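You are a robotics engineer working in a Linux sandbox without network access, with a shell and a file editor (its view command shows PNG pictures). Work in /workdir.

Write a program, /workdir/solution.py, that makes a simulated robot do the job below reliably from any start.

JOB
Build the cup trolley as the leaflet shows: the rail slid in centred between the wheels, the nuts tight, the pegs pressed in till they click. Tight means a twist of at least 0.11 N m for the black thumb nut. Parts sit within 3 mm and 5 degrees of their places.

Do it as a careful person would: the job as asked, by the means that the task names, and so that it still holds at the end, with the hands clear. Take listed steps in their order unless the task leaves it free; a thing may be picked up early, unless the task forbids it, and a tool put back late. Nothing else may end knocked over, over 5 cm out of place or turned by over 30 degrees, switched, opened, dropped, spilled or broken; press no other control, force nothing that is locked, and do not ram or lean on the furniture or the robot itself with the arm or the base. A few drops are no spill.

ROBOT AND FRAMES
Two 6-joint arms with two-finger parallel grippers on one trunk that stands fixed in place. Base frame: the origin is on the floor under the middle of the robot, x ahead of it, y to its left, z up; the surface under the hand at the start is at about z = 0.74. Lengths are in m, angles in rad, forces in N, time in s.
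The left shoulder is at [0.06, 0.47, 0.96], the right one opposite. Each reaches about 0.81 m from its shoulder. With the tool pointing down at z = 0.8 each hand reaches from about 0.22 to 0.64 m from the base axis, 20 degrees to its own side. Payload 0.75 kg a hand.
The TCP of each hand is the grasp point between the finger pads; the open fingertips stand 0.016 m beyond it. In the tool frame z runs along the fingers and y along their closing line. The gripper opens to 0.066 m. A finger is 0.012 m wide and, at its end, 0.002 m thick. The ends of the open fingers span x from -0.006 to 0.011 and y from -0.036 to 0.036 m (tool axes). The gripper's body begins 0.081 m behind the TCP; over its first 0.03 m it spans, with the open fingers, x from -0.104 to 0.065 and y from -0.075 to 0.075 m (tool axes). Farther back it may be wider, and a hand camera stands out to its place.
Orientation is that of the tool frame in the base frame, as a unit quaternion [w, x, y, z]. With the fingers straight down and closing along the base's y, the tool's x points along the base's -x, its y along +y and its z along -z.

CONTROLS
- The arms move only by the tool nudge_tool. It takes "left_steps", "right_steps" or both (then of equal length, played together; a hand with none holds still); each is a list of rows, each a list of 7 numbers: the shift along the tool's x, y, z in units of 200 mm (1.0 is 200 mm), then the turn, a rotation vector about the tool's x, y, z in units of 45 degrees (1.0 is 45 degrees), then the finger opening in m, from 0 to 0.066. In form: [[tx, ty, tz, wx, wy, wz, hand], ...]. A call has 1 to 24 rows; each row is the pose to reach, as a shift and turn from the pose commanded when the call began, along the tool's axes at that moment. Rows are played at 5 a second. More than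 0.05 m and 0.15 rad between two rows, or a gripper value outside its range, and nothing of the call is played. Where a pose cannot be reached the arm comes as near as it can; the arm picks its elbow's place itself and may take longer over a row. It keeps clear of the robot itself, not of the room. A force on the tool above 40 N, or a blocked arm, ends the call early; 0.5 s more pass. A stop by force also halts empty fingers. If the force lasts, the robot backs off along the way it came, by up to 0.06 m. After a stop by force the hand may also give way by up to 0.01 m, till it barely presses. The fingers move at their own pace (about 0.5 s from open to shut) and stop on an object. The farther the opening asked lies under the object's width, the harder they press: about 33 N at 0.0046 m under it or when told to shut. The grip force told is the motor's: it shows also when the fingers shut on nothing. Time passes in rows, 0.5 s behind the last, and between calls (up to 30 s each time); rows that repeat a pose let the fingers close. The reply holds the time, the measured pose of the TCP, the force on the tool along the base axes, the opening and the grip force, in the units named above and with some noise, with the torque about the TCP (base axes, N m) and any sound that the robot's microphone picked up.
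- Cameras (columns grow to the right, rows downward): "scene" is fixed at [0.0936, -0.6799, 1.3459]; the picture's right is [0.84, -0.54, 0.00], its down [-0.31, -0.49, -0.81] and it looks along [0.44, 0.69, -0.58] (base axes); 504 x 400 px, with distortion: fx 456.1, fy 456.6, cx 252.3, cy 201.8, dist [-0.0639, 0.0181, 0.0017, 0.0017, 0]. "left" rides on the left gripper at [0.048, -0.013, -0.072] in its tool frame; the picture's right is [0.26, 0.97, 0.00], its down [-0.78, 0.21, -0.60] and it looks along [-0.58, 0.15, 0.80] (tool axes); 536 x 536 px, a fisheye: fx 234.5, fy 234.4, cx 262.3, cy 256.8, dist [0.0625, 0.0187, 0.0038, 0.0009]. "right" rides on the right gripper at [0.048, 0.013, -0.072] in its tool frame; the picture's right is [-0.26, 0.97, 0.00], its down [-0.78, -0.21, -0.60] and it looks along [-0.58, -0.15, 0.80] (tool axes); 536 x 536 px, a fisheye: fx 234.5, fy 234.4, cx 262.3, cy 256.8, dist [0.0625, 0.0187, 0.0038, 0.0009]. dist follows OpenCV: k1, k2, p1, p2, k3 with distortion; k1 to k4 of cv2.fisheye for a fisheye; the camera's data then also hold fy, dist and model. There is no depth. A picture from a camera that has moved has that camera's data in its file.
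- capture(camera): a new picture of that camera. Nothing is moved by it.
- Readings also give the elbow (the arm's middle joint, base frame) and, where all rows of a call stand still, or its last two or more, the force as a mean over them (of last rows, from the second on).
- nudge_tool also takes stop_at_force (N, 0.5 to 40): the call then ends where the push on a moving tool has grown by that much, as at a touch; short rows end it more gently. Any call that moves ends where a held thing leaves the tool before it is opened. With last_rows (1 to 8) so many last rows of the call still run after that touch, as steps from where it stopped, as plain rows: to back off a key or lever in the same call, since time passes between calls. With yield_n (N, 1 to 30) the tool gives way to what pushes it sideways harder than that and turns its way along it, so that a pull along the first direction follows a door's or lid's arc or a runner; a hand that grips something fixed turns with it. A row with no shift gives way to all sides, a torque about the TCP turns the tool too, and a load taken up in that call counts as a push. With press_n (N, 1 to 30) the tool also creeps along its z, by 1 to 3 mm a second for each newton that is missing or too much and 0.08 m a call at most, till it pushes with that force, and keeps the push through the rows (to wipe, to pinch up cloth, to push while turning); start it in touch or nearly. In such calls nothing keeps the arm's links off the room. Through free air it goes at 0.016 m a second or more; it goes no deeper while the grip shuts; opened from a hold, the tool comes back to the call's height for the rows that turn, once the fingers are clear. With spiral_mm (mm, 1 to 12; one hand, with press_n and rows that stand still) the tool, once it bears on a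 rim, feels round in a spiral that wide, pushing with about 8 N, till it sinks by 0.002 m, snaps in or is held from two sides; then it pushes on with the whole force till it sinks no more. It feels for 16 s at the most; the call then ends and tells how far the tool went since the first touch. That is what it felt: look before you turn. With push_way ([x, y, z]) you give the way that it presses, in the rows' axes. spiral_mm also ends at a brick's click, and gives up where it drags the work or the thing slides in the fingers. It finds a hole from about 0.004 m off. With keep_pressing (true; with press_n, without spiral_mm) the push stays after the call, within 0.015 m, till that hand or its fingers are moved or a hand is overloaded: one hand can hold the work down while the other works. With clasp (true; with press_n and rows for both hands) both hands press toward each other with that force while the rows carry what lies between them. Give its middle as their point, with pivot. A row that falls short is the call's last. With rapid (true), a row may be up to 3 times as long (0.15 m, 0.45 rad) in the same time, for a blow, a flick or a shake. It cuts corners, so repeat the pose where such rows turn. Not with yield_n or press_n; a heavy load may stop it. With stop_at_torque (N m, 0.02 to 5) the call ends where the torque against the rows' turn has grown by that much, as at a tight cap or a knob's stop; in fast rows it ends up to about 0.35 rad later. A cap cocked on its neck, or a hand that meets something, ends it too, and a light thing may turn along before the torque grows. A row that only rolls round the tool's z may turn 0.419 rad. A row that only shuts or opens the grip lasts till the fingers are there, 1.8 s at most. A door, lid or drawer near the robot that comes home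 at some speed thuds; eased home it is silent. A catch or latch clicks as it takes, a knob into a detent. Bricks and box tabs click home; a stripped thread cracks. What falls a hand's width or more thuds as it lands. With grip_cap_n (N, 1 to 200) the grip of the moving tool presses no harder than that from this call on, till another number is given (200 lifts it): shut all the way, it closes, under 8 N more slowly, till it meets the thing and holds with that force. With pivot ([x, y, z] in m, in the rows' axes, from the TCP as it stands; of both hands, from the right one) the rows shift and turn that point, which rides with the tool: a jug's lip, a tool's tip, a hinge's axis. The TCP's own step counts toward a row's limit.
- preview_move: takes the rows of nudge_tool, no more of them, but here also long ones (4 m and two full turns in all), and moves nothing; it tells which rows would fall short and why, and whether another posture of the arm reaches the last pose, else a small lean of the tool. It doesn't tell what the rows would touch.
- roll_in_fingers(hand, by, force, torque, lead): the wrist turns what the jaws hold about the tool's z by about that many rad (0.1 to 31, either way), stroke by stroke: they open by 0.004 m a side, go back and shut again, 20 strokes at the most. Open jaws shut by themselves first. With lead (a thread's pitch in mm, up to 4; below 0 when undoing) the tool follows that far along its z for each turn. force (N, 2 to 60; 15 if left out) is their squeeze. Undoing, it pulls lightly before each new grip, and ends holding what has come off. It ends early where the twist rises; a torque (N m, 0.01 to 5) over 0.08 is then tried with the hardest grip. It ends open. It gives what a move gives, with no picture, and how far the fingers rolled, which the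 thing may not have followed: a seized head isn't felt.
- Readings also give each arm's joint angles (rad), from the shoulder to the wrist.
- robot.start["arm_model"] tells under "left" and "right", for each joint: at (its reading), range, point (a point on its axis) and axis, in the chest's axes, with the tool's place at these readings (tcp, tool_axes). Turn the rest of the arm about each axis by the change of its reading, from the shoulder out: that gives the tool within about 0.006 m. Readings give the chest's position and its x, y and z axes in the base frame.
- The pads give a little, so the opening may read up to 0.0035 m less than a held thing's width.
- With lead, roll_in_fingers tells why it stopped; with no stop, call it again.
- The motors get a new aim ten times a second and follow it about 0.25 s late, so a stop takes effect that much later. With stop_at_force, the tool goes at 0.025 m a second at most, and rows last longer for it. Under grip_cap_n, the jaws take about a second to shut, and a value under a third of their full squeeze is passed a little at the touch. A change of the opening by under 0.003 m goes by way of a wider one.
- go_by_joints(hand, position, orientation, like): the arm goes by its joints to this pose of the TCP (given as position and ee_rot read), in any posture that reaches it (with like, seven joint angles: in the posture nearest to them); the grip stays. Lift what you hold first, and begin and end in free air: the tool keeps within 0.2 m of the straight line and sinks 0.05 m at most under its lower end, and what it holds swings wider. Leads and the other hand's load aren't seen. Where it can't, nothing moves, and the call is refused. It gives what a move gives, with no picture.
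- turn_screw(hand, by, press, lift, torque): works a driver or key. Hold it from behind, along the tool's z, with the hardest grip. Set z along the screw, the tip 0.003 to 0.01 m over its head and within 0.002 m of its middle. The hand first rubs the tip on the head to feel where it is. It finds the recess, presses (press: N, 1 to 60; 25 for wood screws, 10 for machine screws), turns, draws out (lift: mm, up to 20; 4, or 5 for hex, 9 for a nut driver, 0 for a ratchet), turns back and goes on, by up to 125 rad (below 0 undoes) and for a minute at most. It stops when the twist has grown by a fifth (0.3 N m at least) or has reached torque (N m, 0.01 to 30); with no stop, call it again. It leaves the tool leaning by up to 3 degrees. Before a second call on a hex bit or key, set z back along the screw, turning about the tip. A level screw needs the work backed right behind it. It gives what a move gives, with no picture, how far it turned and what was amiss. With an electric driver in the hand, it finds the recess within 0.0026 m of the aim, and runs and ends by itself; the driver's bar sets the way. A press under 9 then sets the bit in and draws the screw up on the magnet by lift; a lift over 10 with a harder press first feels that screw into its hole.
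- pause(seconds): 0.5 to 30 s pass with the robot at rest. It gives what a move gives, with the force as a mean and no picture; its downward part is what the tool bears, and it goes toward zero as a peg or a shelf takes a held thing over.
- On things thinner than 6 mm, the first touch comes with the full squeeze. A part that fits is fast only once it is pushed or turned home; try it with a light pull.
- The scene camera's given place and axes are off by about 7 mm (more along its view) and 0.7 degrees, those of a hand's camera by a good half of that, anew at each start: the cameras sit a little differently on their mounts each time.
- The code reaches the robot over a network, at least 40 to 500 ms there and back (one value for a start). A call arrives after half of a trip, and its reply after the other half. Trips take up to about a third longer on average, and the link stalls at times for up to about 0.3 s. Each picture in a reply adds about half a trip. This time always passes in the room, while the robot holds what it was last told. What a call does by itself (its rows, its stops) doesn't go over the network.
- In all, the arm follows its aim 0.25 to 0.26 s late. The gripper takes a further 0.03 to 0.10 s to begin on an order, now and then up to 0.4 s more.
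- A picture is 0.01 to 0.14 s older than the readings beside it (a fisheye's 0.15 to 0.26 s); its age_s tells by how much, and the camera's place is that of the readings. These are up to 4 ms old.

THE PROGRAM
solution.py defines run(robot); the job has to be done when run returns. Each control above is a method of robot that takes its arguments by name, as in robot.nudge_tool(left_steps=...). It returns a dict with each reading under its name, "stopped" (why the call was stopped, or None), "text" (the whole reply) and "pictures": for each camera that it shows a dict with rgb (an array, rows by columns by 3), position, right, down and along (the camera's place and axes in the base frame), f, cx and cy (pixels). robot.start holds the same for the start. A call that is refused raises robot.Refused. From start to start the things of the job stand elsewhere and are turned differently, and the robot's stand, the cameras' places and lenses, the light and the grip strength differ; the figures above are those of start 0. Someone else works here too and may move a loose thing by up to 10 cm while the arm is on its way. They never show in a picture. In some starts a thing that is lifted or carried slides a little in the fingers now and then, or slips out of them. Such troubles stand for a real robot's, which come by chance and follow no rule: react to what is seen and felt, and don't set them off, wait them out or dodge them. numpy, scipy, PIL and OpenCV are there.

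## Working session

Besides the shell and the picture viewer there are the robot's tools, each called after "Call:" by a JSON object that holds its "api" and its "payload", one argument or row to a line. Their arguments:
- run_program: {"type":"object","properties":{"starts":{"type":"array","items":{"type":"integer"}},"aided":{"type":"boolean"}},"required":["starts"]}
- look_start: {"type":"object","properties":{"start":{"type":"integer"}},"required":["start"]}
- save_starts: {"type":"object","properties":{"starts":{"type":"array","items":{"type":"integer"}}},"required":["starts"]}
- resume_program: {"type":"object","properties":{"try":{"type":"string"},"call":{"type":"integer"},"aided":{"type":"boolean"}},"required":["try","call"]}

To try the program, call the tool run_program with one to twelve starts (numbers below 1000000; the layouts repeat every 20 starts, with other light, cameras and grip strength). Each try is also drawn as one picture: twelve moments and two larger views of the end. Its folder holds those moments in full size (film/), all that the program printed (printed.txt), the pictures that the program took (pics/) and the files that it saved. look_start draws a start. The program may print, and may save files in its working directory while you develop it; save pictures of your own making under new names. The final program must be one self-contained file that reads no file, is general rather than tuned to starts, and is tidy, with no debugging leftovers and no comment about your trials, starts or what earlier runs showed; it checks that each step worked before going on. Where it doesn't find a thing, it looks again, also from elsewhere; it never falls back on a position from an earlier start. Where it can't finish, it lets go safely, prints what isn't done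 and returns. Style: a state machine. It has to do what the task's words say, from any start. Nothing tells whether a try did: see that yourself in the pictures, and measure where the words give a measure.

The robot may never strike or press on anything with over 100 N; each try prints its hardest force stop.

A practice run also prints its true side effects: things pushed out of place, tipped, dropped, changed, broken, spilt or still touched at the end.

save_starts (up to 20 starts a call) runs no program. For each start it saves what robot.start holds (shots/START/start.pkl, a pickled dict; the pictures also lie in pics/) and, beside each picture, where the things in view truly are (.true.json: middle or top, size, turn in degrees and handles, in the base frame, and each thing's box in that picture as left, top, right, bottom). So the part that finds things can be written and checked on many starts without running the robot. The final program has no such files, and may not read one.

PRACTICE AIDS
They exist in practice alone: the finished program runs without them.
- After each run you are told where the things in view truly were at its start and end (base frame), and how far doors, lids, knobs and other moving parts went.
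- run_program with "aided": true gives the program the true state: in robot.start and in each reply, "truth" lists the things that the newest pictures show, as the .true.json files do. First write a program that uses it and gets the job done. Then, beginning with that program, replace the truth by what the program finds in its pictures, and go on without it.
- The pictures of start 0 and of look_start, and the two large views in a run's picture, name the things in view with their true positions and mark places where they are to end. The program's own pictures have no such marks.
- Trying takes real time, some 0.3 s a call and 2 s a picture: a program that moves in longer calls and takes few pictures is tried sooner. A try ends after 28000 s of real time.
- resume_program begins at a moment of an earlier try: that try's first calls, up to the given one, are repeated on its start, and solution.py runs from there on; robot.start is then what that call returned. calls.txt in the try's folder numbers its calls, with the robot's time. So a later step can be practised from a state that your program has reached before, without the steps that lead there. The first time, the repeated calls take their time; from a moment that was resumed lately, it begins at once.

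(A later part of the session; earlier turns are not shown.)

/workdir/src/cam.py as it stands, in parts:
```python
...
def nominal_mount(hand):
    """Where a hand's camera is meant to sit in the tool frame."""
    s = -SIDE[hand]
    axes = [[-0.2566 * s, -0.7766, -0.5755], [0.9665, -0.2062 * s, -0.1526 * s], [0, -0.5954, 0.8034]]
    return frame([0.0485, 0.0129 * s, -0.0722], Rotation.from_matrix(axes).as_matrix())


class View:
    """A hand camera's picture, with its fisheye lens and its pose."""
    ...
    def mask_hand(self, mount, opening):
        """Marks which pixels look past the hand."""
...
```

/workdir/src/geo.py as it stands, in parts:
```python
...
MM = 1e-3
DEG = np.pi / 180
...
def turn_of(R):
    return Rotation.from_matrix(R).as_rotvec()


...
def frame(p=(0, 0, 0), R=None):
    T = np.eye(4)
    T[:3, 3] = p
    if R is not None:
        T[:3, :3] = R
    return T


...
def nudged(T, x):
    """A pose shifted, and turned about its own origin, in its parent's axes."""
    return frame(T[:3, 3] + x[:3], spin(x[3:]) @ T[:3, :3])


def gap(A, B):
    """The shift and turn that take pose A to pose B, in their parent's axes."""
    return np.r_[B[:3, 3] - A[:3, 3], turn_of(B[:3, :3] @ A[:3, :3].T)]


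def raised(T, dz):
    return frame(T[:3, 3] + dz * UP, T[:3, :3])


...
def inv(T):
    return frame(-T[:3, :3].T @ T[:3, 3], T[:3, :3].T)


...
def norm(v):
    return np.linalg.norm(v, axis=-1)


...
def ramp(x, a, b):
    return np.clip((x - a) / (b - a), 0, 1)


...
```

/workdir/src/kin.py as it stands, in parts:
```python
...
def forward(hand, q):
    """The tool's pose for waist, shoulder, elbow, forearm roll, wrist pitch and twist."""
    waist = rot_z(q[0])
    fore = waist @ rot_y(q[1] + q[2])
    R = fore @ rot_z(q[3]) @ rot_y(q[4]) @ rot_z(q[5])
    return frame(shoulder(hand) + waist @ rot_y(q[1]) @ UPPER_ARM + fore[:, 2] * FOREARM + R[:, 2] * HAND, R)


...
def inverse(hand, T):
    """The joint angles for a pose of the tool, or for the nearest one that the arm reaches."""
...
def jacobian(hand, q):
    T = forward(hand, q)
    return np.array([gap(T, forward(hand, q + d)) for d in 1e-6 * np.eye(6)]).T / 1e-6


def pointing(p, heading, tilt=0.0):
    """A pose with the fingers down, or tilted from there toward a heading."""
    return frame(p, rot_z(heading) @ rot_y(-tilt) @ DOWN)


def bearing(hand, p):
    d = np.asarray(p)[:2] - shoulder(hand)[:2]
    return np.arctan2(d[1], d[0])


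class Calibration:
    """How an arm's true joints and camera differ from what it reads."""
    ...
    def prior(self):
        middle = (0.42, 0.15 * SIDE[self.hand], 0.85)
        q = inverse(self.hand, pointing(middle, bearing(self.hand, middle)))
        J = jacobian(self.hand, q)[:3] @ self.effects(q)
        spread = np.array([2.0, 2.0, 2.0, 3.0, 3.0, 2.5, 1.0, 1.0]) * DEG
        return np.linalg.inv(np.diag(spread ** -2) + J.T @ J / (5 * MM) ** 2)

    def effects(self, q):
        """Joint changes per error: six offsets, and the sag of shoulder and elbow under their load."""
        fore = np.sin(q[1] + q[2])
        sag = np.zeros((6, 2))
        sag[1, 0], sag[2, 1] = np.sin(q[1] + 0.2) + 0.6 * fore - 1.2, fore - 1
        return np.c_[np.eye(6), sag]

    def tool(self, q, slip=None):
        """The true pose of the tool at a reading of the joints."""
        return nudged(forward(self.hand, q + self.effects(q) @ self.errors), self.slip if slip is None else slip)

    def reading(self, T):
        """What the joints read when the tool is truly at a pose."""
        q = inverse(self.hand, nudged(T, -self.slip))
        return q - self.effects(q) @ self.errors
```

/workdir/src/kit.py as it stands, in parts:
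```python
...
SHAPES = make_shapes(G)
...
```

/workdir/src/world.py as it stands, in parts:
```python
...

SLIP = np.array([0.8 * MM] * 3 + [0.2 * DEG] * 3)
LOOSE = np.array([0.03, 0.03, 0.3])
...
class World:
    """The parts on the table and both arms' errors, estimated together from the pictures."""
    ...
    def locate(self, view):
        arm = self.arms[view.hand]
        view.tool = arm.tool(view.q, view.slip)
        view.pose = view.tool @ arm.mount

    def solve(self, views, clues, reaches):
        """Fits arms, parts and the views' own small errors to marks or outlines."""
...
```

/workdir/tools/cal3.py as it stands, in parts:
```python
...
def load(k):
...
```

View /workdir/v/a.png

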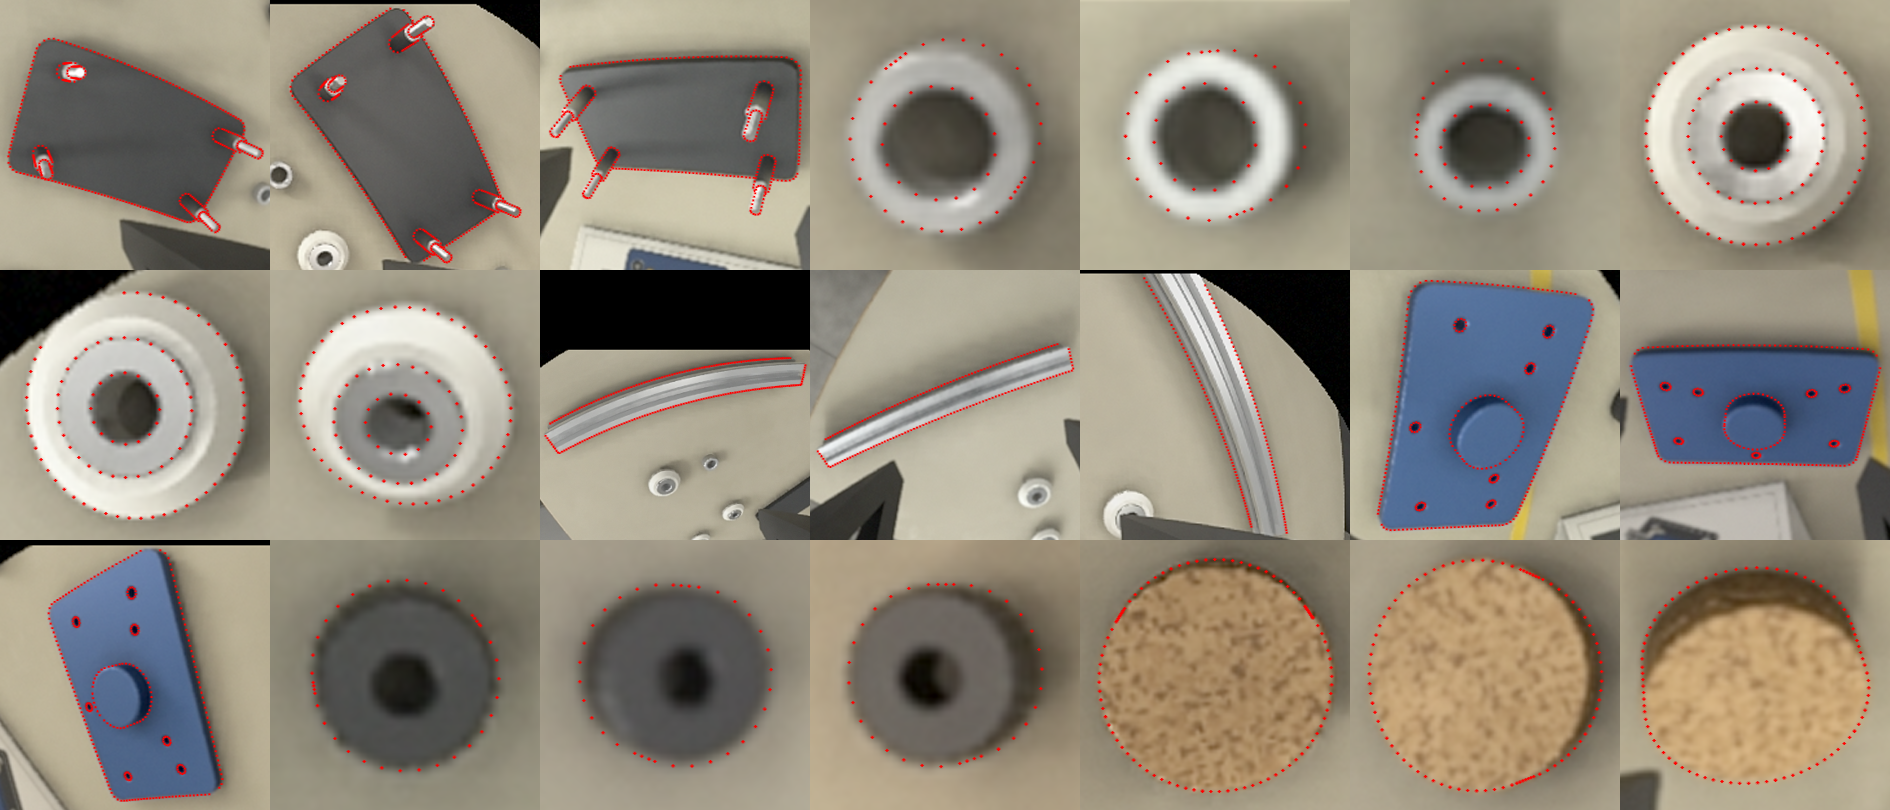

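```bash
cd /workdir && cat > tools/cal5.py <<'E'
import sys; sys.path.insert(0,'/workdir/tools')
from du import *
from world import *
D=pickle.load(open('/workdir/v/cal3.pkl','rb')); Wt=1/np.array([MM]*3+[0.25*DEG]*3)
sets=[[v for v in d['views'] if v[0]==h] for d in D for h in SIDE]; sets=[s for s in sets if len(s)>=8]
def design(s,ncols):
    A=[];b=[];Gm=[]
    c=Calibration(s[0][0]); c.errors[:6]=np.median([inverse(h,T)-q for h,q,T,_ in s],0)
    for h,q,T,_ in s:
        J=jacobian(h,q+c.errors[:6]); A.append((Wt[:,None]*(J@c.effects(q)))[:,:ncols]); b.append(Wt*gap(c.tool(q),T)); Gm.append(Wt[:,None]*block_diag(T[:3,:3],T[:3,:3]))
    return np.vstack(A),np.concatenate(b),np.vstack(Gm),c
for ncols,usem in ((6,0),(8,0),(8,1)):
    R=[];X=[]
    for s in sets:
        A,b,Gm,c=design(s,ncols)
        if usem: A=np.c_[A,Gm[:,:5]]
        pr=np.diag(np.r_[[1/(3*DEG)]*ncols,[1/MM]*3*usem,[1/(0.3*DEG)]*2*usem]); w=np.ones(len(b))
        for i in range(5): x=np.linalg.solve(A.T@(w[:,None]*A)+pr**2*0.25,A.T@(w*b)); r=b-A@x; w=1/(1+r*r)
        R.append(r.reshape(-1,6)); x[:6]+=c.errors[:6]; X.append(x/np.r_[[DEG]*ncols,[MM]*3*usem,[DEG]*2*usem])
    R=np.vstack(R); X=np.array(X); print(ncols,usem,'res',1.48*np.median(np.abs(R),0)*[1,1,1,.25,.25,.25],'\n mean',X.mean(0),'\n sd',X.std(0))
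print(X); print(np.sqrt(np.diag(Calibration('left').prior()))/DEG)
E
python3 tools/cal5.py
```

```text
6 0 res [0.61 0.77 0.61 0.12 0.12 0.08] 
 mean [-0.09  0.04  0.05  0.12 -0.34 -0.13] 
 sd [0.88 0.69 0.98 2.29 1.48 1.69]
8 0 res [0.53 0.76 0.42 0.12 0.12 0.07] 
 mean [-0.09  0.05 -0.01  0.12 -0.3  -0.13  0.15 -0.48] 
 sd [0.88 0.7  1.03 2.29 1.47 1.68 0.31 0.64]
8 1 res [0.48 0.7  0.43 0.1  0.11 0.06] 
 mean [-0.1   0.05 -0.02  0.1  -0.28 -0.12  0.14 -0.48 -0.07  0.14 -0.01 -0.02 -0.02] 
 sd [0.84 0.65 0.92 2.22 1.42 1.57 0.31 0.64 0.54 0.46 0.55 0.1  0.1 ]
[[-0.64  0.9  -1.35  2.05  1.41 -0.95  0.   -1.28 -0.12  0.48  0.36  0.09 -0.05]
 [-0.39 -0.91  1.69  0.03 -2.84 -1.78  0.73 -0.36  0.49 -1.09  0.54 -0.13 -0.08]
 [-0.07 -0.01 -0.06  0.42 -0.   -1.69  0.19 -0.14 -0.19 -0.07 -0.34 -0.1  -0.24]
 [-0.32  0.04  0.12  0.57 -0.45 -1.71  0.29 -0.63  0.08  0.55 -0.42 -0.06 -0.01]
 [ 2.05  0.43 -0.19 -4.68 -0.69  2.82 -0.15  0.45  0.01  0.46 -0.72  0.15 -0.13]
 [-1.48 -0.24  0.77  3.23 -1.87 -2.44  0.15 -0.13 -0.55 -0.6   0.75 -0.21 -0.01]
 [-0.47 -1.13  1.26  2.64 -1.43  0.09  0.1   0.72  1.07  0.29 -1.34 -0.1  -0.19]
 [-0.12 -0.69  0.87 -1.19 -2.13  0.75  0.61 -1.64  0.91  0.82  0.12  0.06  0.09]
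 [ 0.66  0.62 -0.92 -2.39  0.91 -1.39 -0.22 -0.46 -0.38  0.24  0.25  0.02 -0.02]
 [-0.79  0.4  -0.28  1.97 -0.27 -1.15  0.52 -1.29 -0.41  0.01 -0.53 -0.17  0.11]
 [ 0.1   1.33 -1.84 -1.93  2.75  0.15 -0.52  0.03 -1.02  0.11  0.02 -0.02  0.06]
 [-1.11  0.35 -0.32  3.03 -0.09  0.74  0.13 -1.02 -0.47 -0.06  0.07  0.02  0.09]
 [ 0.51  0.08 -0.28 -1.28  0.51  0.58  0.1  -0.89 -0.45  0.24  0.6   0.06 -0.08]
 [ 0.88  0.07 -0.29 -1.84  0.93  1.67  0.   -0.55 -0.21  0.17  0.01  0.11  0.05]
 [-0.25 -0.45  0.58  0.94 -0.98  2.45  0.19 -0.08  0.18  0.55  0.51 -0.02  0.04]]
[1.07 0.95 1.43 2.64 2.06 2.5  1.   1.  ]
```

```bash
cd /workdir && python3 - <<'E'
import re
s=open('src/kit.py').read()
s=re.sub(r"G = dict\(.*?\)\nSHAPES", '''G = dict(pl=150.4, pw=84.3, pc=8.5, pb=3.5, pt=10, sx=56.1, sy=26, ar=4.85, ah=35.5, tr=2.85, th=55.5, sr=8.3, sb=5.3, sh=8.8,
         wr=18.05, wr2=12.2, wf=0.8, wz=13.9, hub=10.7, hz=15.4, wb=5.5, bz=15.2, rl=220, rw=19, rb=0, rt=20.2,
         dl=150.5, dw=102, dc=9.3, db=2, dt=10, br=19.7, bh=23.8, hr=3.2, pr=3.0, p0=41.1, p1x=35.8, p1y=-20.7,
         nr=9.95, nb=2, nh=13.2, cr=27.8, cb=0, ch=16.6, ol=100, ow=38, oc=3, ot=13, gr=6, gb=13, gh=62)
SHAPES''', s, flags=re.S)
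open('src/kit.py','w').write(s)
s=open('src/world.py').read()
s=s.replace("[0.8 * MM] * 3 + [0.2 * DEG] * 3","[0.7 * MM] * 3 + [0.15 * DEG] * 3")
open('src/world.py','w').write(s)
s=open('src/kin.py').read()
s=s.replace("2.5, 1.0, 1.0])","2.2, 0.4, 0.8])")
open('src/kin.py','w').write(s)
E
cat > src/motion.py <<'E'
from world import *


# ---------------------------------------------------------------- moving the arms

def line(A, B, step=0.03, turn=0.12):
    """Poses on the straight way from A to B, without A."""
    d = gap(A, B)
    n = int(max(1, np.ceil(norm(d[:3]) / step), np.ceil(norm(d[3:]) / turn)))
    return [nudged(A, d * k / n) for k in range(1, n + 1)]


def friction(q):
    """How far each joint's reading lies from its command, after a move up and after a move down in angle."""
    load = ramp(0.306 * np.sin(q[1] + 0.2) + 0.3 * np.sin(q[1] + q[2]), 0.15, 0.55)
    return (1e-3 * np.array([-2.8, 4, 0, -4, -5, -2.5]), 1e-3 * np.array([2.8, 22 + 22 * load, 10, 4, 5, 2.5]))


class Arm:
    """One arm: what it reads, what it was last told, and what it holds."""

    def __init__(self, hand, calibration, reply):
        self.hand, self.calibration = hand, calibration
        self.read(reply)
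        self.aim, self.opening = self.q.copy(), OPEN
        self.held, self.grasp = None, None

    def read(self, reply):
        w, x, y, z = reply[self.hand + "_ee_rot"]
        self.q = inverse(self.hand, frame(reply[self.hand + "_position"], Rotation.from_quat([x, y, z, w]).as_matrix()))
        self.width = reply[self.hand + "_grip_width"]
        self.force = np.array(reply[self.hand + "_wrist_force"])

    @property
    def tool(self):
        return self.calibration.tool(self.q)

    def commands(self, readings):
        """Joint commands that lead through these readings in spite of the joints' friction."""
        last, lag, self.way, out = self.q.copy(), self.q - self.aim, np.zeros(6), []
        for q in readings:
            moving = np.abs(q - last) > 6e-4
            self.way[moving] = np.sign(q - last)[moving]
            last[moving] = q[moving]
            rising, falling = friction(q)
            lag = np.where(self.way > 0, rising, np.where(self.way < 0, falling, lag))
            out.append(last - lag)
        return out

    def rows(self, commands, openings):
        """The rows of nudge_tool for joint commands."""
        back = inv(forward(self.hand, self.aim))
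        steps = [back @ forward(self.hand, command) for command in commands]
        return [[float(v) for v in np.r_[T[:3, 3] / 0.2, turn_of(T[:3, :3]) / (45 * DEG), opening]]
                for T, opening in zip(steps, openings)]

    def settle(self):
        """Reckons the command from the reading, after a move through free air."""
        rising, falling = friction(self.q)
        lag = np.clip(self.q - self.aim, rising, falling)
        self.aim = self.q - np.where(self.way > 0, rising, np.where(self.way < 0, falling, lag))


class Body:
    """The robot: both arms and their cameras."""

    def __init__(self, robot, world):
        self.robot, self.world = robot, world
        self.arms = {hand: Arm(hand, world.arms[hand], robot.start) for hand in SIDE}
        self.reply = None

    def call(self, control, **arguments):
        self.reply = getattr(self.robot, control)(**arguments)
        for arm in self.arms.values():
            arm.read(self.reply)
        return self.reply

    def send(self, arm, commands, **options):
        """Plays joint commands; steps that are too long for a row are split."""
        fine = [arm.aim]
        for command in commands:
            d = gap(forward(arm.hand, fine[-1]), forward(arm.hand, command))
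            n = int(max(norm(d[:3]) / 0.045, norm(d[3:]) / 0.135, np.abs(command - fine[-1]).max() / 0.3)) + 1
            fine += list(np.linspace(fine[-1], command, n + 1)[1:])
        for k in range(1, len(fine), 24):
            batch = fine[k:k + 24]
            rows = arm.rows(batch, [arm.opening] * len(batch))
            self.call("nudge_tool", **{arm.hand + "_steps": rows}, **options)
            arm.aim = batch[-1]
            if self.reply["stopped"]:
                arm.aim = arm.q - np.mean(friction(arm.q), 0)
                arm.way[:] = 0
                return False
        return True

    def follow(self, arm, poses, rest=1, free=True, **options):
        """Leads the tool through true poses; in free air the command is then reckoned anew."""
        commands = arm.commands([arm.calibration.reading(T) for T in poses])
        done = self.send(arm, commands + commands[-1:] * rest, **options)
        if done and free:
            arm.settle()
        return done

    def go(self, arm, T, step=0.03, **options):
        return self.follow(arm, line(arm.tool, T, step), **options)

    def reach(self, arm, T, within=0.6 * MM, tries=4, step=0.03):
        """Goes to a pose and corrects till the readings agree with it."""
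        for _ in range(tries):
            miss = gap(arm.tool, T)
            if norm(miss[:3]) < within and norm(miss[3:]) < 0.5 * DEG:
                break
            self.go(arm, T, step, rest=2)
        return norm(gap(arm.tool, T)[:3])

    def grip(self, arm, opening, rows=1, **options):
        arm.opening = float(np.clip(opening, 0, OPEN))
        arm.way = np.zeros(6)
        self.send(arm, [arm.aim] * rows, **options)

    def snap(self, arm):
        """A picture from the hand's camera, placed by the arm's calibration."""
        view = View(self.robot.capture(camera=arm.hand)["pictures"][arm.hand])
        view.hand, view.slip, view.opening = arm.hand, np.zeros(6), arm.width
        arm.q = view.q = inverse(arm.hand, view.pose @ inv(nominal_mount(arm.hand)))
        view.mask_hand(arm.calibration.mount, arm.width)
        self.world.locate(view)
        return view
E
cat > tools/dev.py <<'E'
import sys; sys.path.insert(0,'/workdir/src')
import pickle, numpy as np, time, os, traceback
class Tap:
    """logs every call and reply"""
    def __init__(s,robot):
        s._r=robot; s.start=robot.start; s.Refused=robot.Refused; s.n=0; s.f=open('calls.pkl','wb'); s.truth={}
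        pickle.dump(('start',{},dict(robot.start)),s.f); s.see(robot.start); s.last=robot.start
    def see(s,r):
        if r.get('truth'): s.truth=r['truth']
    def __getattr__(s,name):
        if name.startswith('_'): raise AttributeError(name)
        def call(**kw):
            s.n+=1
            try: r=getattr(s._r,name)(**kw)
            except s.Refused as e:
                print('REFUSED',name,e); pickle.dump((name,kw,str(e)),s.f); raise
            pickle.dump((name,kw,dict(r)),s.f); s.f.flush(); s.see(r)
            if 'clock' in r: s.last=r
            if r.get('stopped'): print('STOPPED',s.n,r['stopped'])
            return r
        return call
def calls(run):
    out=[]
    with open(f'/workdir/runs/{run}/calls.pkl','rb') as f:
        while True:
            try: out.append(pickle.load(f))
            except EOFError: return out
class Replay:
    """plays a log back to the program, whatever it asks"""
    class Refused(Exception): pass
    class End(BaseException): pass
    def __init__(s,run,n=0): s.log=calls(run); s.start=s.last=s.log[0][2]; s.n=n; s.truth=s.start.get('truth')
    def __getattr__(s,name):
        if name.startswith('_'): raise AttributeError(name)
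        def call(**kw):
            s.n+=1
            if s.n>=len(s.log) or s.log[s.n][0]!=name: raise s.End(f'call {s.n} {name}')
            r=s.log[s.n][2]
            if isinstance(r,str): raise s.Refused(r)
            if 'clock' in r: s.last=r
            if r.get('truth'): s.truth=r['truth']
            return r
        return call
E
cat > solution.py <<'E'
import sys; sys.path.insert(0,'/workdir/tools')
from dev import *
from motion import *
np.set_printoptions(linewidth=200,suppress=True,precision=1)
def run(robot):
    robot=Tap(robot); W=World(); B=Body(robot,W); rng=np.random.default_rng(1)
    def pose(h,x,y,z,tilt,turn=0): 
        p=(x,y*SIDE[h],z); return pointing(p,bearing(h,p)+turn*DEG*SIDE[h],tilt*DEG)
    for h,a in B.arms.items(): B.go(a,pose(h,0.28,0.42,0.98,0),0.04)
    for h in ('right','left'):
        a=B.arms[h]; S=[(0.36,0.34,0.97,0,20),(0.52,0.29,0.97,5,0),(0.50,0.10,0.97,15,35),(0.36,0.07,0.96,5,0)]
        for s in (S if h=='right' else S[::-1]): B.go(a,pose(h,*s),0.04,rest=2); B.snap(a)
        if h=='right': B.go(a,pose(h,0.28,0.42,0.98,0),0.04)
    if robot.start['left_position'][2]<1.02: return
    for h in ('left','right'):
        a=B.arms[h]
        for s in ((0.30,0.32,0.88,0),(0.40,0.2,0.87,10),(0.38,0.02,0.87,0),(0.42,-0.05,0.87,30)):
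            T=pose(h,*s); B.reach(a,T); c=a.aim.copy(); sw=[]; d=np.array([1,1.5,-1,1,1,1])*0.03
            B.send(a,[c+d]*3)
            for k in (-1,1,-1,1):
                q=a.q; B.send(a,[c+k*d]*3); sw.append((2*np.abs(d)-np.abs(a.q-q))*1e3)
            q=a.q; B.call('pause',seconds=3); print(h,s,'swing',np.mean(sw,0),'sd',np.std(sw,0),'creep',(a.q-q)*1e3)
            a.way=np.sign(d); a.settle()
            for k in range(2):
                T2=nudged(T,np.r_[rng.normal(0,0.003,3),0,0,0]); E=[]
                for i in range(3): B.go(a,T2,rest=2); E.append(gap(T2,a.tool)[:3]*1e3)
                B.go(a,raised(T2,-0.02),0.007,rest=2); print('   ',*E,'down',gap(raised(T2,-0.02),a.tool)[:3]*1e3)
        B.go(a,pose(h,0.28,0.42,0.98,0),0.04)
E
python3 -c "
import pickle
print([ (s,round(pickle.load(open(f'shots/{s}/start.pkl','rb'))['left_position'][2],3)) for s in range(20)])"
```

```text
[(0, 1.013), (1, 1.05), (2, 1.074), (3, 1.027), (4, 1.016), (5, 0.995), (6, 0.98), (7, 0.992), (8, 1.022), (9, 1.003), (10, 0.991), (11, 1.054), (12, 1.07), (13, 0.996), (14, 1.052), (15, 1.015), (16, 1.085), (17, 1.02), (18, 0.988), (19, 0.986)]
```

```bash
cd /workdir && sed -i 's/if robot.start\[.left_position.\]\[2\]<1.02: return/if robot.start["left_position"][2]>0.987: return/' solution.py && grep -n 0.987 solution.py
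```

```text
14:    if robot.start["left_position"][2]>0.987: return
```

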